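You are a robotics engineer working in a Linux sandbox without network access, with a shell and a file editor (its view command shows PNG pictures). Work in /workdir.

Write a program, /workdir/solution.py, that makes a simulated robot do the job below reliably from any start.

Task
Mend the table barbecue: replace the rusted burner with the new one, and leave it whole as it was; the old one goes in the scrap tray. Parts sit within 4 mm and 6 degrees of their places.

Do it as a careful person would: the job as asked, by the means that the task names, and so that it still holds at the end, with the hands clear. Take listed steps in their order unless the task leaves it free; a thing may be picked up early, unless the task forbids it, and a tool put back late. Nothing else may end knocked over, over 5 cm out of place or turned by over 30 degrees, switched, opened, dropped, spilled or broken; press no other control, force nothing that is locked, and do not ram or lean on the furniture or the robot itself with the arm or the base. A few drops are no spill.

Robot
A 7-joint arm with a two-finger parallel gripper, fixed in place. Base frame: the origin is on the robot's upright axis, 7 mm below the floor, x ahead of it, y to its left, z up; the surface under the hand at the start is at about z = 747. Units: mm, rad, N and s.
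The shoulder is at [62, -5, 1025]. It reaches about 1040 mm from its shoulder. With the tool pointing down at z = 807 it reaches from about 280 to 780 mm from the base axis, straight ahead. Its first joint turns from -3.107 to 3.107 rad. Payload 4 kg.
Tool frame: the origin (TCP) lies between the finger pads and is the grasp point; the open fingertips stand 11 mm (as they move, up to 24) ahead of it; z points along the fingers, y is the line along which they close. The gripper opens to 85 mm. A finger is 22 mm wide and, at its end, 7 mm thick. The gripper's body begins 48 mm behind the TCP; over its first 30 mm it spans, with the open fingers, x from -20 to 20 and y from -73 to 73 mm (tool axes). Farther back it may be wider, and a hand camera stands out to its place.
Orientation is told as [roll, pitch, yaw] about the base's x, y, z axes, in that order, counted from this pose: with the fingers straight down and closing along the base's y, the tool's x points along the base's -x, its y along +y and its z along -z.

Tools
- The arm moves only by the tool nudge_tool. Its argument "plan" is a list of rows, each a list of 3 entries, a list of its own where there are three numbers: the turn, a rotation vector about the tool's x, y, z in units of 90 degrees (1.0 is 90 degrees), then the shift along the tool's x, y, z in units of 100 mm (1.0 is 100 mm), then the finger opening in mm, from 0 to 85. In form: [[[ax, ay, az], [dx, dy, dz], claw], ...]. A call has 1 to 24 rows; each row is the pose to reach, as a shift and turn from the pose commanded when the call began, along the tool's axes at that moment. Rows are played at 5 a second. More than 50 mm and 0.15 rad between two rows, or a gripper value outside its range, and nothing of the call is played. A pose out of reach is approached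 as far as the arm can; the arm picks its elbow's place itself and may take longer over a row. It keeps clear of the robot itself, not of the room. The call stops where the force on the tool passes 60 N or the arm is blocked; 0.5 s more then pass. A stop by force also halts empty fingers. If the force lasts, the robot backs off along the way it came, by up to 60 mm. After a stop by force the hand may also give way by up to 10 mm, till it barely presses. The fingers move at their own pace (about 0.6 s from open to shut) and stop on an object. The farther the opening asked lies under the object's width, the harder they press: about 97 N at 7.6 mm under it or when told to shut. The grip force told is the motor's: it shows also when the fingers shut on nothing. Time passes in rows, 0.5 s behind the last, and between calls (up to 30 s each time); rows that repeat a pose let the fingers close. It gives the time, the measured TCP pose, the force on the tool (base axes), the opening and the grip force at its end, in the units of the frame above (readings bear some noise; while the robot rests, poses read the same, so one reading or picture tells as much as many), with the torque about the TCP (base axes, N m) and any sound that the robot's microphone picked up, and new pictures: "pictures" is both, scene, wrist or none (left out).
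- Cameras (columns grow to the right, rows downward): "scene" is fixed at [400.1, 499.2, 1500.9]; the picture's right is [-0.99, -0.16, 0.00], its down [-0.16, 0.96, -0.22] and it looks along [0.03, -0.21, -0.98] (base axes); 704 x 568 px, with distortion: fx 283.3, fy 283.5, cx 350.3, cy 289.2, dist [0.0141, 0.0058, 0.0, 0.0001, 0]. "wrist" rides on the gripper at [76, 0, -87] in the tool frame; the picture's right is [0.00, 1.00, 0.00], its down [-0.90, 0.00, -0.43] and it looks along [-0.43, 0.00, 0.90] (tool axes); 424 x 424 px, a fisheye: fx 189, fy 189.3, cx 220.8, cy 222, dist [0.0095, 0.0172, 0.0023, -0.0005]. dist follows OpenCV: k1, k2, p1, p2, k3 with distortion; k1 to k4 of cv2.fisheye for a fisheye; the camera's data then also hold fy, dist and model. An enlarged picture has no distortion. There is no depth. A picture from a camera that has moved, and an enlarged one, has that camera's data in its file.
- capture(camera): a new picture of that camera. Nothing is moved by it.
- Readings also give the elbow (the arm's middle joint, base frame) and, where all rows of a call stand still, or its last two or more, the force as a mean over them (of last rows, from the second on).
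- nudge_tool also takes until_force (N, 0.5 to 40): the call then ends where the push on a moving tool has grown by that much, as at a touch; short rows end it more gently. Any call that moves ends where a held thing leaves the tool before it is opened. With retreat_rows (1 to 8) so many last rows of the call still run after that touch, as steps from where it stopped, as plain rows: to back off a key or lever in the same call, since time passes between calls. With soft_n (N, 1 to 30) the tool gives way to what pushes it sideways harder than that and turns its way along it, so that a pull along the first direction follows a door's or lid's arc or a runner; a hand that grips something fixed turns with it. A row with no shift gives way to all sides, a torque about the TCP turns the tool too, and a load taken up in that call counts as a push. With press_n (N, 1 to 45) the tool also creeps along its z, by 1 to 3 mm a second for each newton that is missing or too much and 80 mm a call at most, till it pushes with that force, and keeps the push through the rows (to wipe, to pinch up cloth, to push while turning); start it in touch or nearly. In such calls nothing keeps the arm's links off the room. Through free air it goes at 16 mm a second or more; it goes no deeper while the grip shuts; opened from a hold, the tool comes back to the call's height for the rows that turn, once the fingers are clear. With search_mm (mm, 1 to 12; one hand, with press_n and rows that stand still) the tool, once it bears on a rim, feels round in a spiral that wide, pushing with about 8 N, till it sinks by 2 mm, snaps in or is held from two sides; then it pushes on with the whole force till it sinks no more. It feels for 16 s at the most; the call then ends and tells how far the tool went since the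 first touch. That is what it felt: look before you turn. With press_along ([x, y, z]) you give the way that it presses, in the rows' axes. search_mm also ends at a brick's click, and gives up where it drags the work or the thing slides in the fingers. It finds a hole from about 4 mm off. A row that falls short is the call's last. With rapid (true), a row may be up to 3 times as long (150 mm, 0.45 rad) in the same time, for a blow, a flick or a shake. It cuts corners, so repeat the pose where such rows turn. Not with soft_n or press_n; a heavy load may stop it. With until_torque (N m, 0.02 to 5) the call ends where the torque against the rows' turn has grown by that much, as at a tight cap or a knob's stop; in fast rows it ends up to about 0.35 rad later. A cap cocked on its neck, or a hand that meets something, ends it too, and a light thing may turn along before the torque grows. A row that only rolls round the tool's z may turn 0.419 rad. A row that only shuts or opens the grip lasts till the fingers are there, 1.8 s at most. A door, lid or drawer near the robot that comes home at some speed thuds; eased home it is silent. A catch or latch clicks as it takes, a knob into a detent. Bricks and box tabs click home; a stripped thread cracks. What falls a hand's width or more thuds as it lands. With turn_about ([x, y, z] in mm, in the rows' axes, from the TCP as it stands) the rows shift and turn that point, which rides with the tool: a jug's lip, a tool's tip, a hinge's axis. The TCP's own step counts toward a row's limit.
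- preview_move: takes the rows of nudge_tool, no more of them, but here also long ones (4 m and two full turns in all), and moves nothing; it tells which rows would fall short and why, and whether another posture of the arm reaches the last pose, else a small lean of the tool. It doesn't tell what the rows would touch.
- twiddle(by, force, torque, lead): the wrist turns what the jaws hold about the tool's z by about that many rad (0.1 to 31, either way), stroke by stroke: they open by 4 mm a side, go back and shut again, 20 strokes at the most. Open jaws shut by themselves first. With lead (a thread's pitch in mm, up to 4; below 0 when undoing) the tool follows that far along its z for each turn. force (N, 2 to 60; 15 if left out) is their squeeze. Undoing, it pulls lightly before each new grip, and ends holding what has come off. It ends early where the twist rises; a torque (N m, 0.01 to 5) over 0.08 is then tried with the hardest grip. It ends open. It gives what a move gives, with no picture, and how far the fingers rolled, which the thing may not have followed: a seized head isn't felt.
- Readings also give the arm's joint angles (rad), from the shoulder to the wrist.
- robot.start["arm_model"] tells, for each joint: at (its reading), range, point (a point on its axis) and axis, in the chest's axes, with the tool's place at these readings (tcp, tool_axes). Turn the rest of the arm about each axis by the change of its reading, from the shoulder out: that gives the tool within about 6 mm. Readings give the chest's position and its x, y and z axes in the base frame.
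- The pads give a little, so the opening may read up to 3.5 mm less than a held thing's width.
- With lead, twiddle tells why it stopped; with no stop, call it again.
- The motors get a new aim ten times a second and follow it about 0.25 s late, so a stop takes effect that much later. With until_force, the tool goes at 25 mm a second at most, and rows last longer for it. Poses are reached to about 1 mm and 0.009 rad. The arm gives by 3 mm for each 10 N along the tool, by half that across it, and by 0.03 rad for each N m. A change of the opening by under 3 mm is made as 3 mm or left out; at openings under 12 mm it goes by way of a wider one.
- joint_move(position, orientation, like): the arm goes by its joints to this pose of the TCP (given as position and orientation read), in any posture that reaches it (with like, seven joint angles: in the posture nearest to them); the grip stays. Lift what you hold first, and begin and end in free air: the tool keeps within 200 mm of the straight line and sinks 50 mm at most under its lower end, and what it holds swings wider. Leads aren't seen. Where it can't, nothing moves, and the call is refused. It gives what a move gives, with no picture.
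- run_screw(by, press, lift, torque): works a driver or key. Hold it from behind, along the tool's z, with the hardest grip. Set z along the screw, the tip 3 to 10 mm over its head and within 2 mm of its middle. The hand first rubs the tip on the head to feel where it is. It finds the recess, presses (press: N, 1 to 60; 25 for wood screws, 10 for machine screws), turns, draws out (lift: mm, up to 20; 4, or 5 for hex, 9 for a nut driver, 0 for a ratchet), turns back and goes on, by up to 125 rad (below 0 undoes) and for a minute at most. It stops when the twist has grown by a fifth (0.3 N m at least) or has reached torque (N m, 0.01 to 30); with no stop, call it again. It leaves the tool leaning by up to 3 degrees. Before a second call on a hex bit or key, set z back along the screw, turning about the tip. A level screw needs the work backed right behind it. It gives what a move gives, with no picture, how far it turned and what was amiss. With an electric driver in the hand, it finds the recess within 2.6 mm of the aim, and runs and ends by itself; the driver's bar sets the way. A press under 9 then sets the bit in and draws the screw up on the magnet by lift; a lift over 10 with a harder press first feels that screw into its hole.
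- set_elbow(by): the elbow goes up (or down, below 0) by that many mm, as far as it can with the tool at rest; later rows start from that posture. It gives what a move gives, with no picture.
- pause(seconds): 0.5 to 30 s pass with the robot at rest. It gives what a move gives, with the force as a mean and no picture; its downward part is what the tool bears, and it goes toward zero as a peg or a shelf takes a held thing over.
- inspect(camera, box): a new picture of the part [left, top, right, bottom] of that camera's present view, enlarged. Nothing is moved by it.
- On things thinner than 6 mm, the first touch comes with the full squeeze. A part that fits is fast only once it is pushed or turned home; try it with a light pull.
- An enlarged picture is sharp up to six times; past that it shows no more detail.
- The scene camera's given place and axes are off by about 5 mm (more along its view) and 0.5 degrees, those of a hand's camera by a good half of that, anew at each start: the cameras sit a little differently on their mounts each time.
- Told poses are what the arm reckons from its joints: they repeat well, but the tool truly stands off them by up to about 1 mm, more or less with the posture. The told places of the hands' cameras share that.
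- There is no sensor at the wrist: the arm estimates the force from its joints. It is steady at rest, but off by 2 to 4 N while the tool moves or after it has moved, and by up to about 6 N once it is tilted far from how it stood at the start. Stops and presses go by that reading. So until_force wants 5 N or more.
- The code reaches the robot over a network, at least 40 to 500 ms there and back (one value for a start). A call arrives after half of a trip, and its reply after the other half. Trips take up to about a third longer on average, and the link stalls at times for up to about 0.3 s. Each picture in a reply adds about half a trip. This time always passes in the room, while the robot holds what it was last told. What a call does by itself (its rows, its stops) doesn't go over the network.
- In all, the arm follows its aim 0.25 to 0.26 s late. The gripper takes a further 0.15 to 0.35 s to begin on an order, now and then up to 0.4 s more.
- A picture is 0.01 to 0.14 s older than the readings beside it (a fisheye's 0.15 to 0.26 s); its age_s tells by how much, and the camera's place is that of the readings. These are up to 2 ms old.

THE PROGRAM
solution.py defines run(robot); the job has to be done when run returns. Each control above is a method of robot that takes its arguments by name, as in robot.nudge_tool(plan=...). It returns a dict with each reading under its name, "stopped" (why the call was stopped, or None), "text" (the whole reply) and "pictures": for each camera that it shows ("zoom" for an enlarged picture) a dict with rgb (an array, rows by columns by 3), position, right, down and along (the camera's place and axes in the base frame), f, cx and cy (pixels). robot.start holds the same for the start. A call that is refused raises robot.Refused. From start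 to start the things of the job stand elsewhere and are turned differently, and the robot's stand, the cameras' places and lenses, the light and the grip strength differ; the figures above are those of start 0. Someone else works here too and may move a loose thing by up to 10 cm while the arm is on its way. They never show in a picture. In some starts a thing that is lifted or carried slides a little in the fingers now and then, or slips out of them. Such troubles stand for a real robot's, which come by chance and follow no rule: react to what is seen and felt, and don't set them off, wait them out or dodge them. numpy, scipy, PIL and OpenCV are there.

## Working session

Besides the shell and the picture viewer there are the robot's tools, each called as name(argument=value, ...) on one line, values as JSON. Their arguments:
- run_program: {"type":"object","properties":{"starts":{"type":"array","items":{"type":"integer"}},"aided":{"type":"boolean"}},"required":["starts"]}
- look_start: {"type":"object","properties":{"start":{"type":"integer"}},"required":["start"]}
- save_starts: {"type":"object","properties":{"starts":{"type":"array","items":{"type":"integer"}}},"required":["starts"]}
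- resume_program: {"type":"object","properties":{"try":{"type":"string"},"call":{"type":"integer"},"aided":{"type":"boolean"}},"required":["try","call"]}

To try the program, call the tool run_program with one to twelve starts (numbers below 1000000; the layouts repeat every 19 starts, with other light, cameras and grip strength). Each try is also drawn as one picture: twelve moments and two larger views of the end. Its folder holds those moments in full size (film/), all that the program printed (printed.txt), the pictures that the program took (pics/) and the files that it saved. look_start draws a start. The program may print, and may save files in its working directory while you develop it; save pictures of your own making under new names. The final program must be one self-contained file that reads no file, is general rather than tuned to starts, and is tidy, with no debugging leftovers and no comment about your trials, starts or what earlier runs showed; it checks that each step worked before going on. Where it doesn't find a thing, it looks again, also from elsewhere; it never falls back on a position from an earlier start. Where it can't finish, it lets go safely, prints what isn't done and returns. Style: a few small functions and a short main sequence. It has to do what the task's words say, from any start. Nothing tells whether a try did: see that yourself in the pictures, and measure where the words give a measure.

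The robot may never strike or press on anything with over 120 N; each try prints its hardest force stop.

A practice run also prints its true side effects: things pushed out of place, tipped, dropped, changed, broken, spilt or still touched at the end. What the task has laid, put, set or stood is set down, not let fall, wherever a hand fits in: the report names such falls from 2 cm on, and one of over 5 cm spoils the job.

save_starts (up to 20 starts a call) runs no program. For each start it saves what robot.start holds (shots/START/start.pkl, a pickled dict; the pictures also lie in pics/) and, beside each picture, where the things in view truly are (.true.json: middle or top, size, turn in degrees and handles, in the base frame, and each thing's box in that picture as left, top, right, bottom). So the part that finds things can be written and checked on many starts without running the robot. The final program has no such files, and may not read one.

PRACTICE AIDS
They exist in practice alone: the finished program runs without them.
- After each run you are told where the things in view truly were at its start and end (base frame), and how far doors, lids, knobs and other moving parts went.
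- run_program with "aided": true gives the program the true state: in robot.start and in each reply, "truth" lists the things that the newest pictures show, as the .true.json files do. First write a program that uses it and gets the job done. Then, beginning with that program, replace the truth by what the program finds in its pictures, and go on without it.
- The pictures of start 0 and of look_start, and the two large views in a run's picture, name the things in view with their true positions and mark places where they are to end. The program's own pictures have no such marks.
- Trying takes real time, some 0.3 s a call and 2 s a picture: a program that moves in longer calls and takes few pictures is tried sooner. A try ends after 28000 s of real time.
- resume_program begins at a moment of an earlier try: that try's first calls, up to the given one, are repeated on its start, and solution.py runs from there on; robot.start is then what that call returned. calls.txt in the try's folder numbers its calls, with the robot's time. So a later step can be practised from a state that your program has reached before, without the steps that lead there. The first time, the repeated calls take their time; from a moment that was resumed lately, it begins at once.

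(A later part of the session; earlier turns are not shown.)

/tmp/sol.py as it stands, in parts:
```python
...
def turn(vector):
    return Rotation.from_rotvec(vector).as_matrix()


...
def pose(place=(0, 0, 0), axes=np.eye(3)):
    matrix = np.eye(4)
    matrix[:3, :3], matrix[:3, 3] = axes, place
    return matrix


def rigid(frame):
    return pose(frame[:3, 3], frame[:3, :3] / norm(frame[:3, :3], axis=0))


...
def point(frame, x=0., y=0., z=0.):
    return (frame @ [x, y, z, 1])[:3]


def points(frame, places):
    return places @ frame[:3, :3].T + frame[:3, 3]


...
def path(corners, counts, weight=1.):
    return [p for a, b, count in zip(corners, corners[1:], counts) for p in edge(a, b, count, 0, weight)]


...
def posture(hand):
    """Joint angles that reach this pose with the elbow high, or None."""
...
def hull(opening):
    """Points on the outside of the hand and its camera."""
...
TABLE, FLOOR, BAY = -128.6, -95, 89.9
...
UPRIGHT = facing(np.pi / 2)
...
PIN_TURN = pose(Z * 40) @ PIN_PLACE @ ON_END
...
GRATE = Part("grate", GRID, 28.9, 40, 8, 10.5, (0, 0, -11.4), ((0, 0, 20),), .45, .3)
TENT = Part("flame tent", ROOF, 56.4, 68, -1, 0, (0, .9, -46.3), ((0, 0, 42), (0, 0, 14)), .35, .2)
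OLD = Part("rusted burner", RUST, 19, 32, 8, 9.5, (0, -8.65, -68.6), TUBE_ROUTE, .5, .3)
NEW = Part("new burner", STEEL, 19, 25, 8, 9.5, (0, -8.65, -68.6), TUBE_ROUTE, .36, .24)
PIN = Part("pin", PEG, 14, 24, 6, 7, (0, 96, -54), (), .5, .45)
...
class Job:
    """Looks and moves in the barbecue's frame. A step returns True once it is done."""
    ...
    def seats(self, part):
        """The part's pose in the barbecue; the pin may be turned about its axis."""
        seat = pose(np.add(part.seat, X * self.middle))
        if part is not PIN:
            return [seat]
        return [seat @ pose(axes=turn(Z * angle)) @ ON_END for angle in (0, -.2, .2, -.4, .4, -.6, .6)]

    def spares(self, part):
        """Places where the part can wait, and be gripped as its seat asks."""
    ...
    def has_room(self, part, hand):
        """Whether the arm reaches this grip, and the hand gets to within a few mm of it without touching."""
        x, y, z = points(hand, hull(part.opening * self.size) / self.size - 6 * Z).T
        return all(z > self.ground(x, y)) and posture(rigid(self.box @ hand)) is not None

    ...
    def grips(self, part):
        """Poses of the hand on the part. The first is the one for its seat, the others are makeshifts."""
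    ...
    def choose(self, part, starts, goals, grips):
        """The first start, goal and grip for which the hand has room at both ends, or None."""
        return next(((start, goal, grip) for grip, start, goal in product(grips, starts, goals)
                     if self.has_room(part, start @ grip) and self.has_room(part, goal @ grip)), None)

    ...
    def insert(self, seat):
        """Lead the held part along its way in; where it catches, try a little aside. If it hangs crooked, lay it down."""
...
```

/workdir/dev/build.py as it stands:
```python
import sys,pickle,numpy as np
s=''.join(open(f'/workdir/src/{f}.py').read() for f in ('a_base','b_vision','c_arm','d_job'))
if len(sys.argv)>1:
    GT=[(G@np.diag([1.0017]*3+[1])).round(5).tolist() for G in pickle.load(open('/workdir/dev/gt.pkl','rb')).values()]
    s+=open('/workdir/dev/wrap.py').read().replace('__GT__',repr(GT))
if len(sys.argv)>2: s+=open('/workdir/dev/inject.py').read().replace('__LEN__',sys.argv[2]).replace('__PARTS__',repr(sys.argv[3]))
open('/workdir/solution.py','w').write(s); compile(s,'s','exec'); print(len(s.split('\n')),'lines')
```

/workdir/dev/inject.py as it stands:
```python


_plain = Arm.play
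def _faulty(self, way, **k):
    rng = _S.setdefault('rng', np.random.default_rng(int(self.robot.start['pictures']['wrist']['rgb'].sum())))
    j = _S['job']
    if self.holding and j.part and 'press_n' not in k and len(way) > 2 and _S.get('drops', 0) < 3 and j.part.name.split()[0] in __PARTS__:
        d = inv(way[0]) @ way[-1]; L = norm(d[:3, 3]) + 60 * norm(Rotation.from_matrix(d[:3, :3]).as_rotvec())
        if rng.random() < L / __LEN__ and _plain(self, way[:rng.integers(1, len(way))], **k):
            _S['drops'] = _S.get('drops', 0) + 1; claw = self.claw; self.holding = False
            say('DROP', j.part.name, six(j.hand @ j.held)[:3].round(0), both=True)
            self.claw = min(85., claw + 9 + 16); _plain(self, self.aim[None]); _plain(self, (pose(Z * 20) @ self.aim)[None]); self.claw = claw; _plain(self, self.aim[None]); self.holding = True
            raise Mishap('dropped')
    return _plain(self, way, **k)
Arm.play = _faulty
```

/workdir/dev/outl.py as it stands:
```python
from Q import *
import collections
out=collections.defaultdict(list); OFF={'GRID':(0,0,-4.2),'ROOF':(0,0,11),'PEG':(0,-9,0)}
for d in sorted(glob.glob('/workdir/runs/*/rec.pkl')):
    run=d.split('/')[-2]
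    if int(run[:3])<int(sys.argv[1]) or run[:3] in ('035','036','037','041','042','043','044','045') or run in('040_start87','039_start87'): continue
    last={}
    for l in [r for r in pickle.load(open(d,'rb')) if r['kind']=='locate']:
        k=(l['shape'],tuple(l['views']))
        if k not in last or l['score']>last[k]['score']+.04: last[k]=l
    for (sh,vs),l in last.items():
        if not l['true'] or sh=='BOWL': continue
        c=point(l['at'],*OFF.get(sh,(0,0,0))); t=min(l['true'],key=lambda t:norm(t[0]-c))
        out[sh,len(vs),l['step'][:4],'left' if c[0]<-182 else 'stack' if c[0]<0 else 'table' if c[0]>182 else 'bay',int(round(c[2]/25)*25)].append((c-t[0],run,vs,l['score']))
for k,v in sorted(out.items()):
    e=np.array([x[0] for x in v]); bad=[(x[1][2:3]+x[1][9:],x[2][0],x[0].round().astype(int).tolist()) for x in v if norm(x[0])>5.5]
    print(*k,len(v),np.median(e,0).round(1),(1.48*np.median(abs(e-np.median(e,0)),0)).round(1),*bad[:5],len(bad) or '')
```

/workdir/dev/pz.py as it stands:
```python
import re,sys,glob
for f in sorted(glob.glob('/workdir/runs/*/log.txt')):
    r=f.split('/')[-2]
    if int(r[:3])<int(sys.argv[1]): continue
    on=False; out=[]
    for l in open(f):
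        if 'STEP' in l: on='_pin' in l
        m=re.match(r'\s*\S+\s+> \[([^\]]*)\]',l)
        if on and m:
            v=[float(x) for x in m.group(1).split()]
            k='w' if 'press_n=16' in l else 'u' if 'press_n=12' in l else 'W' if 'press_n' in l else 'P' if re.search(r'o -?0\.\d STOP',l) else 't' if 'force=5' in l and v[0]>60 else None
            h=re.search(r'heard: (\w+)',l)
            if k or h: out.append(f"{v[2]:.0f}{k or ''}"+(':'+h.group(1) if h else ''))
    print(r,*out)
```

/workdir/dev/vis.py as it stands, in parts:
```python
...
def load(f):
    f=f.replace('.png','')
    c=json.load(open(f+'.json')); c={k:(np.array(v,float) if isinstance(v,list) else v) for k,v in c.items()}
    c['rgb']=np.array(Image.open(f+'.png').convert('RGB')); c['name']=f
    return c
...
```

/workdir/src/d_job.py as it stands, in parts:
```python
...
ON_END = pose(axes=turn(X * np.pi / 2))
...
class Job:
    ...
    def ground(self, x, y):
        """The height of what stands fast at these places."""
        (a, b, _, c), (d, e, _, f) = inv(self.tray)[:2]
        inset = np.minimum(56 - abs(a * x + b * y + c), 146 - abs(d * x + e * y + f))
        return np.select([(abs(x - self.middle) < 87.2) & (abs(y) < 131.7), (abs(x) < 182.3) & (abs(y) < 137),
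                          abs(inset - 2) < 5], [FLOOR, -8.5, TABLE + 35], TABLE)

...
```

run_program(starts=[120,121,122,123,124,125,126,127,128,129,130,131], aided=true)

```text
start 120: the program ran to its end; ended at 525 s after 262 calls; force stops 0; side effects: none; picture: runs/054_start120/film.png
truly, at the start (base frame, mm): burner middle [532.0, 45.0, 749.0], turned 85.0 degrees; flame tent middle [450.0, 391.0, 836.0], turned -91.0 degrees; flame tent middle [446.0, 205.0, 836.0], turned -91.0 degrees; wire grate middle [450.0, 391.0, 857.0], turned -91.0 degrees; wire grate middle [446.0, 205.0, 857.0], turned -91.0 degrees; scrap top [491.0, -94.0, 743.0], turned -96.0 degrees; first barbecue dial middle [287.0, 394.0, 803.0], turned to 0.0 degrees (shut 0.0, open 90.0); second barbecue dial middle [282.0, 209.0, 803.0], turned to 0.0 degrees (shut 0.0, open 90.0)
truly, at the end (base frame, mm): burner middle [441.0, 391.0, 802.0], turned -91.0 degrees; flame tent middle [450.0, 391.0, 836.0], turned -91.0 degrees; flame tent middle [446.0, 206.0, 836.0], turned -92.0 degrees; wire grate middle [450.0, 391.0, 857.0], turned -91.0 degrees; wire grate middle [446.0, 206.0, 857.0], turned -91.0 degrees; rusted burner middle [490.0, -95.0, 753.0], turned -96.0 degrees; scrap top [491.0, -94.0, 743.0], turned -96.0 degrees; second barbecue dial middle [282.0, 209.0, 803.0], turned to 0.0 degrees (shut 0.0, open 90.0); table barbecue middle [442.0, 298.0, 806.0], turned -91.0 degrees; first barbecue dial middle [287.0, 394.0, 803.0], turned to 0.0 degrees (shut 0.0, open 90.0); scrap tray middle [491.0, -94.0, 757.0], turned -96.0 degrees
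truly, parts that move: first barbecue dial turns from 0 (shut) to 90 (open) degrees: 0 at the start, 0 to 0 on the way, 0 at the end; second barbecue dial turns from 0 (shut) to 90 (open) degrees: 0 at the start, 0 to 0 on the way, 0 at the end
277 MISHAP fit new burner : the new burner needs a new grip
355 fit new burner x 3
525 END grate[ 89   0 -15]0/0 tent[ 89   0 -36]-1/0 burner[ 90  -7 -68]0/0 burner[ 379   49 -116]-5/0 tray[ 378   50 -112]-5/0

start 121: the program ran to its end; ended at 511 s after 258 calls; force stops 0; side effects: none; picture: runs/054_start121/film.png
truly, at the start (base frame, mm): burner middle [450.0, 294.0, 806.0], turned -93.0 degrees; burner middle [503.0, -15.0, 756.0], turned -98.0 degrees; flame tent middle [459.0, 293.0, 839.0], turned -93.0 degrees; flame tent middle [450.0, 116.0, 839.0], turned -93.0 degrees; wire grate middle [459.0, 293.0, 858.0], turned -93.0 degrees; wire grate middle [450.0, 116.0, 858.0], turned -93.0 degrees; scrap top [452.0, -153.0, 750.0], turned -80.0 degrees; table barbecue middle [449.0, 205.0, 810.0], turned -93.0 degrees; first barbecue dial middle [303.0, 301.0, 807.0], turned to 0.0 degrees (shut 0.0, open 90.0); second barbecue dial middle [294.0, 123.0, 807.0], turned to 0.0 degrees (shut 0.0, open 90.0)
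truly, at the end (base frame, mm): burner middle [450.0, 294.0, 806.0], turned -93.0 degrees; flame tent middle [459.0, 293.0, 839.0], turned -93.0 degrees; flame tent middle [451.0, 115.0, 839.0], turned -93.0 degrees; wire grate middle [459.0, 293.0, 858.0], turned -93.0 degrees; wire grate middle [451.0, 115.0, 858.0], turned -93.0 degrees; rusted burner middle [457.0, -157.0, 760.0], turned -79.0 degrees; scrap top [452.0, -153.0, 750.0], turned -80.0 degrees; second barbecue dial middle [294.0, 123.0, 807.0], turned to 0.0 degrees (shut 0.0, open 90.0); table barbecue middle [449.0, 205.0, 810.0], turned -93.0 degrees; scrap tray middle [452.0, -153.0, 764.0], turned -80.0 degrees; first barbecue dial middle [303.0, 301.0, 807.0], turned to 0.0 degrees (shut 0.0, open 90.0)
truly, parts that move: first barbecue dial turns from 0 (shut) to 90 (open) degrees: 0 at the start, 0 to 0 on the way, 0 at the end; second barbecue dial turns from 0 (shut) to 90 (open) degrees: 0 at the start, 0 to 0 on the way, 0 at the end
280 MISHAP fit new burner : the new burner needs a new grip
331 fit new burner x 3
511 END grate[ 91   1 -16]-0/0 tent[ 91   1 -35]-0/0 burner[ 89  -8 -68]-0/0 burner[ 365   21 -115]14/0 tray[ 361   15 -111]13/0

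start 122: the program ran to its end; ended at 475 s after 255 calls; force stops 0; side effects: none; picture: runs/054_start122/film.png
truly, at the start (base frame, mm): burner middle [449.0, 281.0, 755.0], turned 139.0 degrees; flame tent middle [267.0, 568.0, 839.0], turned -49.0 degrees; flame tent middle [384.0, 434.0, 839.0], turned -49.0 degrees; wire grate middle [267.0, 568.0, 859.0], turned -49.0 degrees; wire grate middle [384.0, 434.0, 859.0], turned -49.0 degrees; scrap top [572.0, 198.0, 750.0], turned -58.0 degrees; second barbecue dial middle [265.0, 330.0, 807.0], turned to 0.0 degrees (shut 0.0, open 90.0); first barbecue dial middle [148.0, 465.0, 807.0], turned to 0.0 degrees (shut 0.0, open 90.0); table barbecue middle [321.0, 497.0, 810.0], turned -49.0 degrees
truly, at the end (base frame, mm): burner middle [260.0, 563.0, 806.0], turned -49.0 degrees; flame tent middle [267.0, 568.0, 839.0], turned -49.0 degrees; flame tent middle [383.0, 434.0, 839.0], turned -49.0 degrees; wire grate middle [267.0, 568.0, 859.0], turned -49.0 degrees; wire grate middle [385.0, 433.0, 859.0], turned -49.0 degrees; rusted burner middle [576.0, 201.0, 760.0], turned -58.0 degrees; scrap top [572.0, 198.0, 750.0], turned -58.0 degrees; second barbecue dial middle [265.0, 330.0, 807.0], turned to 0.0 degrees (shut 0.0, open 90.0); table barbecue middle [321.0, 497.0, 810.0], turned -49.0 degrees; first barbecue dial middle [148.0, 465.0, 807.0], turned to 0.0 degrees (shut 0.0, open 90.0); scrap tray middle [572.0, 198.0, 765.0], turned -58.0 degrees; leaflet middle [739.0, 504.0, 875.0], turned -59.0 degrees
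truly, parts that move: second barbecue dial turns from 0 (shut) to 90 (open) degrees: 0 at the start, 0 to 0 on the way, 0 at the end; first barbecue dial turns from 0 (shut) to 90 (open) degrees: 0 at the start, 0 to 0 on the way, 0 at the end
244 MISHAP fit new burner : the new burner needs a new grip
316 fit new burner x 3
475 END grate[ 90   1 -15]0/0 tent[ 88   0 -35]0/0 burner[ 89  -9 -69]0/0 burner[ 392   -7 -115]-9/0 tray[ 392  -12 -110]-9/0

start 123: the program ran to its end; ended at 597 s after 283 calls; force stops 0; side effects: none; picture: runs/054_start123/film.png
truly, at the start (base frame, mm): burner middle [408.0, -357.0, 753.0], turned -125.0 degrees; flame tent middle [684.0, -146.0, 842.0], turned -131.0 degrees; flame tent middle [559.0, -288.0, 842.0], turned -131.0 degrees; wire grate middle [684.0, -146.0, 862.0], turned -131.0 degrees; wire grate middle [559.0, -288.0, 862.0], turned -131.0 degrees; scrap top [349.0, -481.0, 747.0], turned -129.0 degrees; first barbecue dial middle [558.0, -36.0, 808.0], turned to 0.0 degrees (shut 0.0, open 90.0); second barbecue dial middle [434.0, -179.0, 808.0], turned to 0.0 degrees (shut 0.0, open 90.0); table barbecue middle [617.0, -213.0, 811.0], turned -131.0 degrees
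truly, at the end (base frame, mm): burner middle [677.0, -140.0, 807.0], turned -131.0 degrees; flame tent middle [684.0, -146.0, 842.0], turned -131.0 degrees; flame tent middle [560.0, -289.0, 842.0], turned -131.0 degrees; wire grate middle [684.0, -146.0, 862.0], turned -131.0 degrees; wire grate middle [560.0, -290.0, 862.0], turned -131.0 degrees; rusted burner middle [347.0, -482.0, 757.0], turned -129.0 degrees; scrap top [349.0, -481.0, 747.0], turned -129.0 degrees; second barbecue dial middle [434.0, -179.0, 808.0], turned to 0.0 degrees (shut 0.0, open 90.0); table barbecue middle [617.0, -213.0, 811.0], turned -131.0 degrees; scrap tray middle [349.0, -481.0, 762.0], turned -129.0 degrees; leaflet middle [671.0, -634.0, 875.0], turned -125.0 degrees
truly, parts that move: first barbecue dial turns from 0 (shut) to 90 (open) degrees: 0 at the start, 0 to 0 on the way, 0 at the end; second barbecue dial turns from 0 (shut) to 90 (open) degrees: 0 at the start, 0 to 0 on the way, 0 at the end
293 MISHAP fit new burner : the new burner needs a new grip
349 fit new burner x 3
468 MISHAP fit flame tent : the part slipped out
545 fit flame tent x 3
596 END grate[ 91   2 -16]0/0 tent[ 90   1 -35]0/0 burner[ 90  -9 -68]0/0 burner[ 361  -30 -116]2/0 tray[ 359  -30 -111]2/0

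start 124: the program ran to its end; ended at 504 s after 264 calls; force stops 0; side effects: none; picture: runs/054_start124/film.png
truly, at the start (base frame, mm): burner middle [433.0, 244.0, 804.0], turned -90.0 degrees; burner middle [412.0, -89.0, 754.0], turned 104.0 degrees; flame tent middle [441.0, 244.0, 838.0], turned -90.0 degrees; flame tent middle [440.0, 64.0, 838.0], turned -90.0 degrees; wire grate middle [441.0, 244.0, 857.0], turned -90.0 degrees; wire grate middle [440.0, 64.0, 857.0], turned -90.0 degrees; scrap top [391.0, -262.0, 748.0], turned -101.0 degrees; scrap tray middle [391.0, -262.0, 762.0], turned -101.0 degrees; second barbecue dial middle [282.0, 66.0, 805.0], turned to 0.0 degrees (shut 0.0, open 90.0); table barbecue middle [434.0, 154.0, 808.0], turned -90.0 degrees; leaflet middle [761.0, -202.0, 873.0], turned -102.0 degrees
truly, at the end (base frame, mm): burner middle [433.0, 244.0, 804.0], turned -90.0 degrees; flame tent middle [441.0, 244.0, 838.0], turned -90.0 degrees; flame tent middle [440.0, 65.0, 838.0], turned -91.0 degrees; wire grate middle [441.0, 244.0, 857.0], turned -90.0 degrees; wire grate middle [440.0, 65.0, 857.0], turned -91.0 degrees; rusted burner middle [391.0, -262.0, 758.0], turned -102.0 degrees; scrap top [391.0, -262.0, 748.0], turned -101.0 degrees; second barbecue dial middle [282.0, 66.0, 805.0], turned to 0.0 degrees (shut 0.0, open 90.0); table barbecue middle [434.0, 154.0, 808.0], turned -90.0 degrees; first barbecue dial middle [283.0, 245.0, 805.0], turned to 0.0 degrees (shut 0.0, open 90.0); scrap tray middle [391.0, -262.0, 762.0], turned -101.0 degrees
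truly, parts that move: second barbecue dial turns from 0 (shut) to 90 (open) degrees: 0 at the start, 0 to 0 on the way, 0 at the end; first barbecue dial turns from 0 (shut) to 90 (open) degrees: 0 at the start, 0 to 0 on the way, 0 at the end
259 MISHAP fit new burner : the new burner needs a new grip
336 fit new burner x 3
504 END grate[ 89   0 -16]-1/0 tent[ 89   0 -35]-1/0 burner[ 90  -9 -69]-1/0 burner[ 416  -47 -115]-12/0 tray[ 416  -47 -111]-11/0

start 125: the program ran to its end; ended at 428 s after 257 calls; force stops 0; side effects: none; picture: runs/054_start125/film.png
truly, at the start (base frame, mm): burner middle [575.0, 317.0, 751.0], turned -64.0 degrees; flame tent middle [293.0, 546.0, 831.0], turned -51.0 degrees; flame tent middle [401.0, 414.0, 831.0], turned -51.0 degrees; wire grate middle [293.0, 546.0, 850.0], turned -51.0 degrees; wire grate middle [401.0, 414.0, 850.0], turned -51.0 degrees; scrap top [626.0, 188.0, 746.0], turned -55.0 degrees; second barbecue dial middle [285.0, 319.0, 801.0], turned to 0.0 degrees (shut 0.0, open 90.0); scrap tray middle [626.0, 188.0, 761.0], turned -55.0 degrees; table barbecue middle [343.0, 476.0, 804.0], turned -51.0 degrees
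truly, at the end (base frame, mm): burner middle [287.0, 541.0, 800.0], turned -51.0 degrees; flame tent middle [293.0, 546.0, 831.0], turned -51.0 degrees; flame tent middle [402.0, 414.0, 831.0], turned -51.0 degrees; wire grate middle [293.0, 546.0, 850.0], turned -51.0 degrees; wire grate middle [402.0, 414.0, 850.0], turned -51.0 degrees; rusted burner middle [627.0, 189.0, 755.0], turned -54.0 degrees; scrap top [626.0, 188.0, 746.0], turned -55.0 degrees; second barbecue dial middle [285.0, 319.0, 801.0], turned to 0.0 degrees (shut 0.0, open 90.0); table barbecue middle [343.0, 476.0, 804.0], turned -51.0 degrees; first barbecue dial middle [177.0, 450.0, 801.0], turned to 0.0 degrees (shut 0.0, open 90.0); scrap tray middle [626.0, 188.0, 761.0], turned -55.0 degrees; leaflet middle [825.0, 411.0, 873.0], turned -52.0 degrees
truly, parts that move: second barbecue dial turns from 0 (shut) to 90 (open) degrees: 0 at the start, 0 to 0 on the way, 0 at the end; first barbecue dial turns from 0 (shut) to 90 (open) degrees: 0 at the start, 0 to 0 on the way, 0 at the end
428 END grate[ 90   1 -16]-0/0 tent[ 90   1 -36]-0/0 burner[ 90  -7 -68]-0/0 burner[ 423   34 -116]-3/0 tray[ 423   33 -109]-4/0

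start 126: the program ran to its end; ended at 750 s after 366 calls; force stops 0; side effects: none; picture: runs/054_start126/film.png
truly, at the start (base frame, mm): burner middle [553.0, 44.0, 750.0], turned 80.0 degrees; flame tent middle [454.0, 365.0, 833.0], turned -86.0 degrees; flame tent middle [467.0, 190.0, 833.0], turned -86.0 degrees; wire grate middle [454.0, 365.0, 852.0], turned -86.0 degrees; wire grate middle [467.0, 190.0, 852.0], turned -86.0 degrees; scrap top [490.0, -92.0, 744.0], turned -77.0 degrees; first barbecue dial middle [299.0, 353.0, 801.0], turned to 0.0 degrees (shut 0.0, open 90.0); table barbecue middle [454.0, 277.0, 804.0], turned -86.0 degrees; second barbecue dial middle [312.0, 178.0, 801.0], turned to 0.0 degrees (shut 0.0, open 90.0)
truly, at the end (base frame, mm): burner middle [445.0, 365.0, 800.0], turned -86.0 degrees; flame tent middle [454.0, 365.0, 833.0], turned -86.0 degrees; flame tent middle [469.0, 190.0, 833.0], turned -86.0 degrees; wire grate middle [454.0, 365.0, 852.0], turned -86.0 degrees; wire grate middle [468.0, 189.0, 852.0], turned -85.0 degrees; rusted burner middle [489.0, -93.0, 754.0], turned -77.0 degrees; scrap top [490.0, -92.0, 744.0], turned -77.0 degrees; second barbecue dial middle [312.0, 178.0, 801.0], turned to 0.0 degrees (shut 0.0, open 90.0); table barbecue middle [455.0, 277.0, 804.0], turned -86.0 degrees; scrap tray middle [490.0, -92.0, 758.0], turned -77.0 degrees; first barbecue dial middle [299.0, 353.0, 801.0], turned to 0.0 degrees (shut 0.0, open 90.0); leaflet middle [804.0, 44.0, 880.0], turned -82.0 degrees
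truly, parts that move: first barbecue dial turns from 0 (shut) to 90 (open) degrees: 0 at the start, 0 to 0 on the way, 0 at the end; second barbecue dial turns from 0 (shut) to 90 (open) degrees: 0 at the start, 0 to 0 on the way, 0 at the end
57 MISHAP take_off grate : the part slipped out
88 take_off grate x 2
271 scrap x 3
323 MISHAP fit new burner : the new burner needs a new grip
368 MISHAP fit new burner : the fingers missed the new burner
428 MISHAP fit new burner : there is no room to grip the new burner
490 MISHAP fit new burner : the new burner needs a new grip
566 fit new burner x 6
750 END grate[ 91   1 -16]1/0 tent[ 90   2 -35]-0/0 burner[ 91  -9 -69]-0/0 burner[ 379    1 -116]9/0 tray[ 378    2 -112]9/0

start 127: the program ran to its end; ended at 614 s after 307 calls; force stops 0; side effects: none; picture: runs/054_start127/film.png
truly, at the start (base frame, mm): burner middle [163.0, 649.0, 794.0], turned -40.0 degrees; burner middle [444.0, 474.0, 747.0], turned 139.0 degrees; flame tent middle [168.0, 655.0, 825.0], turned -40.0 degrees; flame tent middle [296.0, 548.0, 825.0], turned -40.0 degrees; wire grate middle [168.0, 655.0, 843.0], turned -40.0 degrees; wire grate middle [296.0, 548.0, 843.0], turned -40.0 degrees; burner pin middle [226.0, 725.0, 799.0], turned -40.0 degrees; rusted burner middle [291.0, 542.0, 794.0], turned -40.0 degrees; scrap top [524.0, 348.0, 742.0], turned -40.0 degrees; scrap tray middle [524.0, 348.0, 756.0], turned -40.0 degrees; second barbecue dial middle [202.0, 435.0, 795.0], turned to -0.0 degrees (shut 0.0, open 90.0); leaflet middle [636.0, 654.0, 875.0], turned -47.0 degrees; table barbecue middle [229.0, 597.0, 798.0], turned -40.0 degrees
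truly, at the end (base frame, mm): flame tent middle [168.0, 655.0, 825.0], turned -40.0 degrees; flame tent middle [298.0, 549.0, 825.0], turned -40.0 degrees; wire grate middle [168.0, 655.0, 843.0], turned -40.0 degrees; wire grate middle [297.0, 547.0, 843.0], turned -40.0 degrees; rusted burner middle [525.0, 349.0, 751.0], turned -39.0 degrees; scrap top [524.0, 348.0, 742.0], turned -40.0 degrees; second barbecue dial middle [202.0, 435.0, 795.0], turned to 0.0 degrees (shut 0.0, open 90.0); table barbecue middle [229.0, 597.0, 798.0], turned -40.0 degrees; first barbecue dial middle [74.0, 542.0, 795.0], turned to 0.0 degrees (shut 0.0, open 90.0); scrap tray middle [524.0, 348.0, 756.0], turned -40.0 degrees; leaflet middle [636.0, 654.0, 875.0], turned -47.0 degrees
truly, parts that move: second barbecue dial turns from 0 (shut) to 90 (open) degrees: -0 at the start, -0 to -0 on the way, 0 at the end; first barbecue dial turns from 0 (shut) to 90 (open) degrees: -0 at the start, -0 to -0 on the way, 0 at the end
243 MISHAP fit new burner : the fingers missed the new burner
298 MISHAP fit new burner : there is no room to grip the new burner
357 MISHAP fit new burner : the new burner needs a new grip
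437 fit new burner x 5
613 END grate[ 91   0 -16]-0/0 tent[ 91   2 -35]-0/0 burner[ 90 -10 -68]-0/0 burner[ 415   -6 -115]1/0 tray[ 415   -8 -109]-0/0

start 128: the program ran to its end; ended at 483 s after 264 calls; force stops 0; side effects: none; picture: runs/054_start128/film.png
truly, at the start (base frame, mm): burner middle [343.0, -57.0, 756.0], turned -98.0 degrees; flame tent middle [424.0, 282.0, 847.0], turned -92.0 degrees; flame tent middle [418.0, 89.0, 847.0], turned -92.0 degrees; wire grate middle [424.0, 282.0, 868.0], turned -92.0 degrees; wire grate middle [418.0, 89.0, 868.0], turned -92.0 degrees; scrap top [401.0, -189.0, 750.0], turned -92.0 degrees; table barbecue middle [415.0, 186.0, 815.0], turned -92.0 degrees; first barbecue dial middle [255.0, 287.0, 812.0], turned to -0.0 degrees (shut 0.0, open 90.0); second barbecue dial middle [249.0, 95.0, 812.0], turned to -0.0 degrees (shut 0.0, open 90.0)
truly, at the end (base frame, mm): burner middle [415.0, 282.0, 811.0], turned -92.0 degrees; flame tent middle [424.0, 282.0, 847.0], turned -92.0 degrees; flame tent middle [418.0, 89.0, 847.0], turned -93.0 degrees; wire grate middle [424.0, 282.0, 868.0], turned -92.0 degrees; wire grate middle [420.0, 88.0, 868.0], turned -92.0 degrees; rusted burner middle [404.0, -190.0, 761.0], turned -91.0 degrees; scrap top [401.0, -189.0, 750.0], turned -92.0 degrees; second barbecue dial middle [249.0, 95.0, 812.0], turned to 0.0 degrees (shut 0.0, open 90.0); table barbecue middle [415.0, 186.0, 815.0], turned -92.0 degrees; scrap tray middle [401.0, -189.0, 765.0], turned -92.0 degrees; first barbecue dial middle [255.0, 287.0, 812.0], turned to 0.0 degrees (shut 0.0, open 90.0)
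truly, parts that move: first barbecue dial turns from 0 (shut) to 90 (open) degrees: -0 at the start, -0 to -0 on the way, 0 at the end; second barbecue dial turns from 0 (shut) to 90 (open) degrees: -0 at the start, -0 to -0 on the way, 0 at the end
254 MISHAP fit new burner : the new burner needs a new grip
304 fit new burner x 3
483 END grate[ 91   2 -15]-0/0 tent[ 90   0 -35]-1/0 burner[ 90  -8 -69]-0/0 burner[ 351   -5 -115]1/0 tray[ 350   -8 -111]-0/0

start 129: the program ran to its end; ended at 511 s after 268 calls; force stops 0; side effects: none; picture: runs/054_start129/film.png
truly, at the start (base frame, mm): flame tent middle [230.0, 598.0, 830.0], turned -40.0 degrees; flame tent middle [367.0, 481.0, 830.0], turned -40.0 degrees; wire grate middle [230.0, 598.0, 849.0], turned -40.0 degrees; wire grate middle [367.0, 481.0, 849.0], turned -40.0 degrees; scrap top [600.0, 280.0, 739.0], turned -27.0 degrees; second barbecue dial middle [264.0, 359.0, 797.0], turned to 0.0 degrees (shut 0.0, open 90.0); table barbecue middle [295.0, 535.0, 800.0], turned -40.0 degrees; first barbecue dial middle [126.0, 476.0, 797.0], turned to 0.0 degrees (shut 0.0, open 90.0)
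truly, at the end (base frame, mm): burner middle [224.0, 591.0, 796.0], turned -40.0 degrees; flame tent middle [230.0, 598.0, 830.0], turned -40.0 degrees; flame tent middle [368.0, 481.0, 830.0], turned -41.0 degrees; wire grate middle [230.0, 598.0, 849.0], turned -40.0 degrees; wire grate middle [368.0, 482.0, 849.0], turned -40.0 degrees; rusted burner middle [605.0, 280.0, 749.0], turned -27.0 degrees; scrap top [600.0, 280.0, 739.0], turned -27.0 degrees; table barbecue middle [295.0, 535.0, 800.0], turned -40.0 degrees; scrap tray middle [600.0, 280.0, 752.0], turned -27.0 degrees; leaflet middle [719.0, 575.0, 871.0], turned -36.0 degrees
truly, parts that move: second barbecue dial turns from 0 (shut) to 90 (open) degrees: 0 at the start, 0 to 0 on the way, 0 at the end; first barbecue dial turns from 0 (shut) to 90 (open) degrees: 0 at the start, 0 to 0 on the way, 0 at the end
241 MISHAP fit new burner : there is no room to grip the new burner
278 MISHAP fit new burner : the new burner needs a new grip
334 fit new burner x 4
511 END grate[ 89   1 -16]0/0 tent[ 90   1 -35]-1/0 burner[ 398    1 -115]13/0 tray[ 394   -2 -112]13/0

start 130: the program ran to its end; ended at 458 s after 255 calls; force stops 0; side effects: none; picture: runs/054_start130/film.png
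truly, at the start (base frame, mm): burner middle [391.0, 213.0, 749.0], turned -46.0 degrees; flame tent middle [245.0, 517.0, 832.0], turned -51.0 degrees; flame tent middle [355.0, 380.0, 832.0], turned -51.0 degrees; wire grate middle [245.0, 517.0, 851.0], turned -51.0 degrees; wire grate middle [355.0, 380.0, 851.0], turned -51.0 degrees; scrap top [535.0, 136.0, 744.0], turned -37.0 degrees; first barbecue dial middle [124.0, 420.0, 800.0], turned to 0.0 degrees (shut 0.0, open 90.0); second barbecue dial middle [235.0, 283.0, 800.0], turned to 0.0 degrees (shut 0.0, open 90.0); table barbecue middle [296.0, 445.0, 803.0], turned -51.0 degrees
truly, at the end (base frame, mm): flame tent middle [245.0, 517.0, 832.0], turned -51.0 degrees; flame tent middle [356.0, 380.0, 832.0], turned -51.0 degrees; wire grate middle [245.0, 517.0, 851.0], turned -51.0 degrees; wire grate middle [356.0, 380.0, 851.0], turned -51.0 degrees; rusted burner middle [535.0, 135.0, 753.0], turned -37.0 degrees; scrap top [535.0, 136.0, 744.0], turned -37.0 degrees; second barbecue dial middle [235.0, 283.0, 800.0], turned to 0.0 degrees (shut 0.0, open 90.0); table barbecue middle [296.0, 445.0, 803.0], turned -51.0 degrees; first barbecue dial middle [124.0, 420.0, 800.0], turned to 0.0 degrees (shut 0.0, open 90.0); scrap tray middle [535.0, 136.0, 759.0], turned -37.0 degrees; leaflet middle [729.0, 458.0, 873.0], turned -54.0 degrees
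truly, parts that move: first barbecue dial turns from 0 (shut) to 90 (open) degrees: 0 at the start, 0 to 0 on the way, 0 at the end; second barbecue dial turns from 0 (shut) to 90 (open) degrees: 0 at the start, 0 to 0 on the way, 0 at the end
245 MISHAP fit new burner : the new burner needs a new grip
292 fit new burner x 3
458 END grate[ 90   0 -16]0/0 tent[ 90   0 -35]0/0 burner[ 89  -9 -69]0/0 burner[ 399  -14 -116]14/0 tray[ 398  -13 -109]14/0

start 131: the program ran to its end; ended at 534 s after 264 calls; force stops 0; side effects: none; picture: runs/054_start131/film.png
truly, at the start (base frame, mm): burner middle [493.0, 159.0, 794.0], turned -96.0 degrees; burner middle [511.0, -162.0, 743.0], turned 91.0 degrees; flame tent middle [502.0, 158.0, 828.0], turned -96.0 degrees; flame tent middle [484.0, -22.0, 828.0], turned -96.0 degrees; wire grate middle [502.0, 158.0, 848.0], turned -96.0 degrees; wire grate middle [484.0, -22.0, 848.0], turned -96.0 degrees; scrap top [499.0, -340.0, 737.0], turned -97.0 degrees; first barbecue dial middle [343.0, 174.0, 795.0], turned to 0.0 degrees (shut 0.0, open 90.0); table barbecue middle [487.0, 69.0, 798.0], turned -96.0 degrees; second barbecue dial middle [325.0, -6.0, 795.0], turned to 0.0 degrees (shut 0.0, open 90.0)
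truly, at the end (base frame, mm): burner middle [493.0, 159.0, 794.0], turned -96.0 degrees; flame tent middle [502.0, 158.0, 828.0], turned -96.0 degrees; flame tent middle [484.0, -23.0, 828.0], turned -96.0 degrees; wire grate middle [502.0, 158.0, 848.0], turned -96.0 degrees; wire grate middle [484.0, -22.0, 848.0], turned -96.0 degrees; rusted burner middle [500.0, -337.0, 747.0], turned -96.0 degrees; scrap top [499.0, -340.0, 737.0], turned -97.0 degrees; second barbecue dial middle [325.0, -6.0, 795.0], turned to 0.0 degrees (shut 0.0, open 90.0); table barbecue middle [487.0, 69.0, 798.0], turned -96.0 degrees; first barbecue dial middle [343.0, 174.0, 795.0], turned to 0.0 degrees (shut 0.0, open 90.0); scrap tray middle [499.0, -340.0, 751.0], turned -97.0 degrees
truly, parts that move: first barbecue dial turns from 0 (shut) to 90 (open) degrees: 0 at the start, 0 to 0 on the way, 0 at the end; second barbecue dial turns from 0 (shut) to 90 (open) degrees: 0 at the start, 0 to 0 on the way, 0 at the end
269 MISHAP fit new burner : the new burner needs a new grip
347 fit new burner x 3
534 END grate[ 90   0 -15]-0/0 tent[ 91   0 -35]-0/0 burner[ 90 -10 -69]-0/0 burner[ 399   47 -115]-0/0 tray[ 402   46 -111]-1/0
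```

```bash
cd /workdir; python3 dev/pz.py 54 | cut -c1-230; cd dev; python3 outl.py 54 | cut -c1-200 | tail -20
```

```text
054_start120 -27:pop 49u -20t -33t -39w:snap
054_start121 54u:pop -20t -32t -40w:snap
054_start122 54u:pop -23t -35t -43w:snap
054_start123 47u:pop -20t -32t -43w:snap
054_start124 53u:pop -21t -34t -42w:snap
054_start125 48u:pop -21t -25t -35w -39w:snap
054_start126 13u:pop -19t -25t -39w:snap
054_start127 -24:pop 59u -21t -24t -33t -39w:snap
054_start128 45u:pop -20t -23t -23t -27t -43w:snap
054_start129 41u:pop -20t -25t -39w:snap
054_start130 55u:pop -20t -25t -39w:snap
054_start131 41u:pop -20t -25t -34w -35w -35w -39W:snap
ROOF 1 fit  bay -25 34 [-0.3 -1.3 -1.1] [0.5 1.2 0.7] 
ROOF 1 fit  bay 0 12 [-0.4 -1.5 -1.8] [0.6 0.8 1.2] 
ROOF 1 fit  bay 25 12 [ 0.  -0.1 -1.8] [0.7 0.9 1. ] 
ROOF 1 fit  stack 25 13 [-0.6  0.5 -1.3] [2.6 4.3 1.4] ('4126', 60, [-4, 4, 1]) ('4131', 41, [-3, 4, -2]) 2
ROOF 1 take bay -50 1 [-0.6  1.2 -2.9] [0. 0. 0.] 
ROOF 1 take bay -25 11 [ 0.1  1.1 -1.5] [0.6 0.6 1. ] 
ROOF 1 take stack 25 12 [-0.2 -0.7 -1.3] [1.1 1.1 1. ] ('4125', 13, [-3, 5, -1]) 1
ROOF 2 fit  bay -25 12 [0.2 0.2 0.2] [0.3 0.4 0.7] 
ROOF 2 fit  stack 25 14 [-0.3  0.3  0.4] [0.9 1.3 0.7] 
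ROOF 2 take bay -25 12 [0.2 1.  0.5] [0.4 0.2 0.9] 
RUST 1 scra bay -75 13 [-0.   0.6 -0.1] [0.7 0.9 1.1] 
RUST 1 scra table 25 12 [ 1.   0.1 -0.9] [0.6 1.9 1.2] 
RUST 2 scra bay -75 13 [-0.1 -0.8 -0.4] [0.7 1.1 2.1] 
RUST 2 scra table -125 12 [ 0.9  0.7 -2.5] [0.6 0.5 2. ] 
STEEL 1 fit  bay -75 12 [-0.2  0.3 -0.6] [0.3 0.5 0.4] 
STEEL 1 fit  bay -25 12 [-0.4  0.8 -0.2] [0.3 0.6 0.3] 
STEEL 1 fit  bay 25 12 [ 0.1  0.3 -0.2] [0.7 0.4 0.6] 
STEEL 1 fit  table -125 47 [ 1.  -0.1 -0.6] [1.  0.8 0.5] ('4120', 27, [1, 7, -1]) ('4120', 28, [1, 7, -1]) ('4123', 27, [1, -8, 0]) ('4123', 28, [1, -8, 0]) 4
STEEL 2 fit  bay -75 12 [0.1 0.7 0.1] [0.7 0.5 0.3] 
STEEL 2 fit  table -125 38 [ 0.7 -0.2  0.6] [0.7 0.7 1.4] 
```

```bash
cd /workdir && python3 dev/build.py && cp solution.py /tmp/sol.py && cat > dev/reach.py <<'E'
import sys; sys.path.insert(0,'/tmp')
from sol import *
import pickle
GT=pickle.load(open('/workdir/dev/gt.pkl','rb'))
def job(G):
    j=Job.__new__(Job); j.box=G; j.middle=BAY; j.tray=pose((400,0,TABLE)); j.where={NEW:np.eye(4)}; return j
def check(G):
    j=job(G); bad=[]
    for p in GRATE,TENT,NEW:
        if not j.choose(p,j.seats(p),j.spares(p),j.grips(p)[:1]): bad.append(p.name)
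    if not j.choose(PIN,j.seats(PIN),j.seats(PIN),j.grips(PIN)[:1]): bad.append('pinseat')
    if not j.has_room(PIN,PIN_TURN@j.grips(PIN)[0]): bad.append('pinturn')
    if not j.has_room(PIN,j.spares(PIN)[0]@j.grips(PIN)[0]): bad.append('pinplace')
    for y in -50,50:
        if not j.has_room(OLD,pose((425,y,TABLE+40))@j.grips(OLD)[0]): bad.append('tray')
    if posture(rigid(G@pose((BAY,92,0),UPRIGHT))) is None: bad.append('press')
    return bad
if __name__=='__main__':
    rows=[]
    for k,G in GT.items():
        r=norm(G[:2,3]); b=np.degrees(np.arctan2(G[1,3],G[0,3])); h=np.degrees(np.arctan2(G[1,1],G[0,1])); rb=point(inv(rigid(G)),0,0,0)
        rows.append((h,k,G[:3,3].round(0),round(r),round(b),round(h-b),round(norm(G[:3,0]),3),rb[:2].round(0),check(G)))
    for r in sorted(rows,key=lambda r:r[0]): print(f'{r[0]:.0f}',*r[1:])
E
python3 dev/reach.py
```

```text
1077 lines
-41 9 [ 622. -217.  879.] 658 -19 -22 1.052 [ 246. -611.] []
-6 17 [493.  68. 863.] 498 8 -14 1.007 [ 117. -484.] []
-3 7 [455. 204. 874.] 498 24 -27 0.987 [ 227. -444.] []
-2 14 [421. 186. 885.] 460 24 -26 1.07 [ 199. -415.] []
-1 6 [448. 298. 873.] 538 34 -35 1.032 [ 308. -441.] []
-0 10 [441. 154. 873.] 467 19 -20 0.998 [ 157. -439.] []
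4 12 [460. 278. 867.] 538 31 -27 0.979 [ 244. -480.] []
7 18 [398. 320. 859.] 511 39 -32 0.963 [ 270. -434.] []
38 5 [218. 542. 878.] 584 68 -30 0.99 [ 288. -508.] []
39 16 [300. 449. 866.] 540 56 -17 0.979 [ 161. -515.] []
39 11 [347. 480. 865.] 592 54 -15 0.949 [ 152. -573.] []
41 8 [326. 501. 874.] 597 57 -16 0.994 [ 165. -574.] []
41 3 [301. 574. 874.] 648 62 -21 1.009 [ 231. -605.] []
44 1 [275. 575. 873.] 637 64 -20 0.998 [ 218. -599.] []
45 4 [341. 506. 869.] 610 56 -11 0.949 [ 118. -598.] []
45 0 [254. 531. 865.] 588 64 -20 0.916 [ 197. -555.] []
48 2 [122. 569. 856.] 582 78 -30 0.934 [ 289. -505.] []
50 15 [298. 539. 865.] 616 61 -11 1.006 [ 122. -604.] []
50 13 [232. 602. 858.] 645 69 -19 0.931 [ 208. -611.] []
```

```bash
cd /workdir && cat > /tmp/m.py <<'E'
import sys; sys.path.insert(0,'/workdir/dev')
from reach import *
L={'grate':'g','flame tent':'t','new burner':'n','pinseat':'s','pinturn':'T','pinplace':'P','tray':'y','press':'p'}
for s,tz in (.92,735),(1.08,750):
    print('scale',s,'  x=',list(range(0,401,50)))
    for y in range(-340,-741,-40):
        row=[]
        for x in range(0,401,50):
            G=pose((0,0,tz+128.6*s),turn(Z*-np.pi/2))@pose((-x,-y,0),np.eye(3)*s)
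            row.append(''.join(sorted({L[b] for b in check(G)})) or '.')
        print(y,' '.join(f'{r:7s}' for r in row))
E
python3 /tmp/m.py
```

```text
scale 0.92   x= [0, 50, 100, 150, 200, 250, 300, 350, 400]
-340 s       s       s       s       s       s       .       y       y      
-380 s       s       s       s       s       .       .       .       .      
-420 s       s       s       s       .       .       .       .       .      
-460 .       .       .       .       .       .       .       .       .      
-500 .       .       .       .       .       .       .       .       .      
-540 .       .       .       .       .       .       .       .       .      
-580 .       .       .       .       .       .       .       .       PTgt   
-620 y       .       .       .       .       .       .       gpt     PTgpt  
-660 py      y       y       .       p       pt      gpt     gpt     PTgpt  
-700 py      py      py      py      gpty    gpty    gpt     PTgpt   PTgnpt 
-740 pty     gpty    gpty    gpty    gpty    gpty    gnpty   PTgnpty PTgnpty
scale 1.08   x= [0, 50, 100, 150, 200, 250, 300, 350, 400]
-340 s       s       s       s       s       s       .       .       PTy    
-380 s       s       s       s       s       .       .       .       PT     
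-420 .       s       s       s       .       .       .       .       PT     
-460 .       .       .       .       .       .       .       .       PT     
-500 .       .       .       .       .       .       .       .       PT     
-540 y       .       .       .       .       .       .       .       PTgt   
-580 y       y       .       .       .       .       .       PTgt    PTgpt  
-620 y       y       y       .       .       .       gpt     PTgpt   PTgpt  
-660 py      py      py      py      py      gpt     gpt     PTgpt   PTgpt  
-700 py      py      py      gpty    gpty    gpty    gpty    PTgpty  PTgnpt 
-740 gpty    gpty    gpty    gpty    gpty    gpty    PTgnpty PTgnpty PTgnpty
```

```bash
cd /workdir && cat > /tmp/m2.py <<'E'
import sys; sys.path.insert(0,'/workdir/dev')
from reach import *
import glob
st=pickle.load(open(sorted(glob.glob('/workdir/shots/*/start.pkl'))[0],'rb')); am=st['arm_model']
print([j['range'] for j in (am['joints'] if isinstance(am,dict) and 'joints' in am else am)])
def mk(x,y,s,tz): return pose((0,0,tz+128.6*s),turn(Z*-np.pi/2))@pose((-x,-y,0),np.eye(3)*s)
A=np.arange(-1.4,1.41,.2)
print(A.round(1))
for x,y,s,tz in (150,-440,1,745),(150,-420,1,745),(150,-400,1,745),(120,-400,.92,735),(120,-400,1.08,735),(150,-380,1,745):
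    j=job(mk(x,y,s,tz)); seat=pose(np.add(PIN.seat,X*BAY)); o=[]
    for a in A:
        h=seat@pose(axes=turn(Z*a))@ON_END@j.grips(PIN)[0]
        X_,Y_,Z_=points(h,hull(PIN.opening*s)/s-6*Z).T
        o.append(('r' if all(Z_>j.ground(X_,Y_)) else '-')+('p' if posture(rigid(j.box@h)) is not None else '-'))
    print(x,y,s,*o)
E
python3 /tmp/m2.py; grep -h "SHORT" runs/05[4]*/log.txt runs/04[67]*/log.txt | cut -c1-260 | head
```

```text
 420.0   > [ 90.4  77.8 -38.5  45.6   0.3   0.1] F [ 1. -2.  9.] M [0.2 0.1 0.2] o 14.3 g41   SHORT [0.428, 0.702, -0.368, 2.271, 2.152, 0.841, -2.726]
 421.7   > [ 90.4  77.7 -38.6  45.6   0.4   0.2] F [ 1. -0.  0.] M [-0.1  0.2  0.2] o 24.9    SHORT [0.428, 0.703, -0.37, 2.271, 2.154, 0.843, -2.728]
 423.2   > [ 90.3  64.9 -30.6  45.   -0.    0.3] F [ 1.  0. -0.] M [-0.1  0.2  0.3] o 24.9    SHORT [0.445, 0.665, -0.38, 2.292, 2.1, 0.833, -2.704]
 397.7   > [ 89.6  76.5 -40.3  45.5   0.1  -0.1] F [-3. -3.  8.] M [ 0.4 -0.2 -0. ] o 13.6 g44   SHORT [-0.049, 0.78, -0.703, 2.41, 2.295, 1.038, -2.616]
 399.3   > [ 89.6  76.3 -40.4  45.5   0.   -0.2] F [-1. -1.  0.] M [ 0.1 -0.2  0. ] o 23.6    SHORT [-0.049, 0.782, -0.705, 2.412, 2.295, 1.042, -2.618]
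 377.5   > [ 90.4  77.3 -42.8  45.5  -0.1   0. ] F [-1.  2.  9.] M [-0.2 -0.2  0.1] o 13.5 g43   SHORT [0.466, 0.932, -0.819, 1.998, 2.227, 0.841, -2.121]
 379.0   > [ 90.5  77.2 -42.9  45.6  -0.1   0. ] F [-1.  2.  1.] M [-0.4 -0.2  0.1] o 23.5    SHORT [0.466, 0.932, -0.819, 2.0, 2.229, 0.841, -2.122]
 380.2   > [ 90.7  62.  -36.5  45.2   0.3  -0.1] F [-2.  2.  1.] M [-0.2 -0.  -0.2] o 23.5    SHORT [0.454, 0.906, -0.838, 2.042, 2.218, 0.848, -2.138]
 420.2   > [ 89.8  78.8 -42.5  45.8   0.1  -0.2] F [ 0.  1. 10.] M [-0.3  0.2 -0.2] o 14.5 g36   SHORT [-0.881, 0.895, -0.648, 1.859, 2.187, 0.661, -2.108]
 422.5   > [ 89.8  78.8 -42.5  45.8   0.1  -0.2] F [-0.  1.  3.] M [-0.5  0.2 -0.1] o 25.6    SHORT [-0.883, 0.895, -0.648, 1.859, 2.189, 0.661, -2.108]Traceback (most recent call last):
  File "/tmp/m2.py", line 5, in <module>
    print([j['range'] for j in (am['joints'] if isinstance(am,dict) and 'joints' in am else am)])
           ~^^^^^^^^^
TypeError: string indices must be integers, not 'str'
```

```bash
cd /workdir && sed -i "s/^print(\[j\['range'\].*/import re; print(re.findall(r\"'range': [^]]*]\", str(am)))/" /tmp/m2.py && python3 /tmp/m2.py; grep -l "out of reach" runs/04[5-7]*/log.txt runs/054*/log.txt; grep -h "out of reach" runs/04[5-6]*/log.txt runs/054*/log.txt | cut -c1-300 | head -5;  grep -h "swing" runs/054_start128/log.txt | cut -c1-130
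```

```text
["'range': [[-3.05433, 3.05433]"]
[-1.4 -1.2 -1.  -0.8 -0.6 -0.4 -0.2 -0.   0.2  0.4  0.6  0.8  1.   1.2
  1.4]
150 -440 1 -p -p -p -p -p -p rp r- r- -p -p -p -p -p -p
150 -420 1 -p -p -p -p -p -p r- r- r- -- -p -p -p -p -p
150 -400 1 -p -p -p -p -p -p r- r- r- -- -- -p -p -p -p
120 -400 0.92 -p -p -p -p -p -- r- r- r- -- -- -p -p -p -p
120 -400 1.08 -p -p -p -p -p -- r- r- r- -- -p -p -p -p -p
150 -380 1 -p -p -p -p -p -- r- r- r- -- -- -p -p -p -p
runs/047_start109/log.txt
runs/054_start128/log.txt
  20.3   > [-29.1 -17.4 120.4  12.  -11.5 -50.4] F [-2. -1.  1.] M [ 0.  -0.2  0.2] o 85.2   out of reach, approached as far as the arm can: row 22 (row 22: joint 1 at its end (1 is at the shoulder); short by 8.0 mm and 0.105 rad) SHORT [3.061, -0.768, 1.639, 1.637, 0.883, 1.735, -2.403]
   9.5   swing [0.44, 0.22, -0.04, 1.61, 0.01, 1.32, -0.49] like [0.47, 0.22, 0.0, 1.61, -0.0, 1.32, -0.48]
 120.1   swing [-0.61, 0.44, -1.54, 2.2, 1.42, 1.11, -1.94] like [-0.67, 0.45, -1.67, 2.23, 1.4, 1.17, -1.95]
 167.5   swing [-0.73, 0.14, -0.03, 1.78, 0.0, 1.22, 0.67] like [-0.7, 0.14, -0.0, 1.78, -0.0, 1.22, 0.66]
 324.1   swing [1.11, 0.76, -0.82, 1.35, 1.26, 1.63, 1.06] like [1.08, 0.75, -0.87, 1.37, 1.27, 1.66, 1.05]
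 382.8   swing [0.17, 0.39, -0.02, 1.44, 0.01, 1.31, -0.23] like [0.18, 0.39, -0.0, 1.44, -0.0, 1.31, -0.22]
```

```bash
cd /workdir && python3 - <<'E'
import pickle,glob
st=pickle.load(open(sorted(glob.glob('/workdir/shots/*/start.pkl'))[0],'rb')); am=st['arm_model']
print(am['range'] if 'range' in am else {k:v.get('range') for k,v in am.items()})
E
grep -h "out of reach" runs/050_start112/log.txt | cut -c200-330; for r in 054_start124 054_start128 054_start131; do echo $r; grep -E "SHORT|swing" runs/$r/log.txt | sed 's/F \[.*SHORT/ /' | cut -c1-140 | grep -E " 2\.[2-5]"; done
```

```text
[[-3.05433, 3.05433], [-2.19911, 2.19911], [-3.05433, 3.05433], [0.03491, 2.53073], [-3.05433, 3.05433], [-2.04204, 2.04204], [-3.05433, 3.05433]]
; short by 7.0 mm and 0.0 rad) SHORT [-0.298, 1.201, -1.208, 2.529, 2.149, 2.046, -1.079]
; short by 6.0 mm and 0.0 rad) SHORT [-0.281, 1.196, -1.216, 2.532, 2.124, 2.056, -1.093]
054_start124
 116.2   swing [-0.67, 0.46, -1.47, 2.25, 1.55, 1.01, -1.95] like [-0.73, 0.47, -1.58, 2.27, 1.51, 1.06, -1.95]
 397.4   > [ 86.9  77.3 -41.8  45.4  -4.8 -10.9]   [-0.08, 0.801, -0.724, 2.431, 2.201, 1.126, -2.676]
054_start128
 120.1   swing [-0.61, 0.44, -1.54, 2.2, 1.42, 1.11, -1.94] like [-0.67, 0.45, -1.67, 2.23, 1.4, 1.17, -1.95]
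 372.6   > [ 85.9  77.9 -43.3  45.3  -4.6 -10.9]   [0.209, 0.682, -0.466, 2.431, 2.136, 0.972, -2.829]
 374.0   > [ 86.   77.7 -43.5  45.3  -4.7 -10.9]   [0.209, 0.682, -0.466, 2.431, 2.136, 0.974, -2.831]
054_start131
 126.8   swing [-1.08, 0.5, -1.41, 2.23, 1.71, 0.63, -1.63] like [-1.13, 0.48, -1.5, 2.26, 1.67, 0.65, -1.63]
 425.4   > [ 89.3  77.7 -38.7  45.6  -0.1   0.3]   [-0.789, 1.157, -1.197, 2.382, 2.395, 1.22, -1.997]
 427.1   > [ 89.3  77.6 -38.8  45.7  -0.1   0.3]   [-0.789, 1.159, -1.197, 2.384, 2.398, 1.222, -1.998]
 428.6   > [ 90.   63.9 -31.2  45.2  -0.2   0.3]   [-0.798, 1.127, -1.22, 2.419, 2.363, 1.229, -2.012]
```

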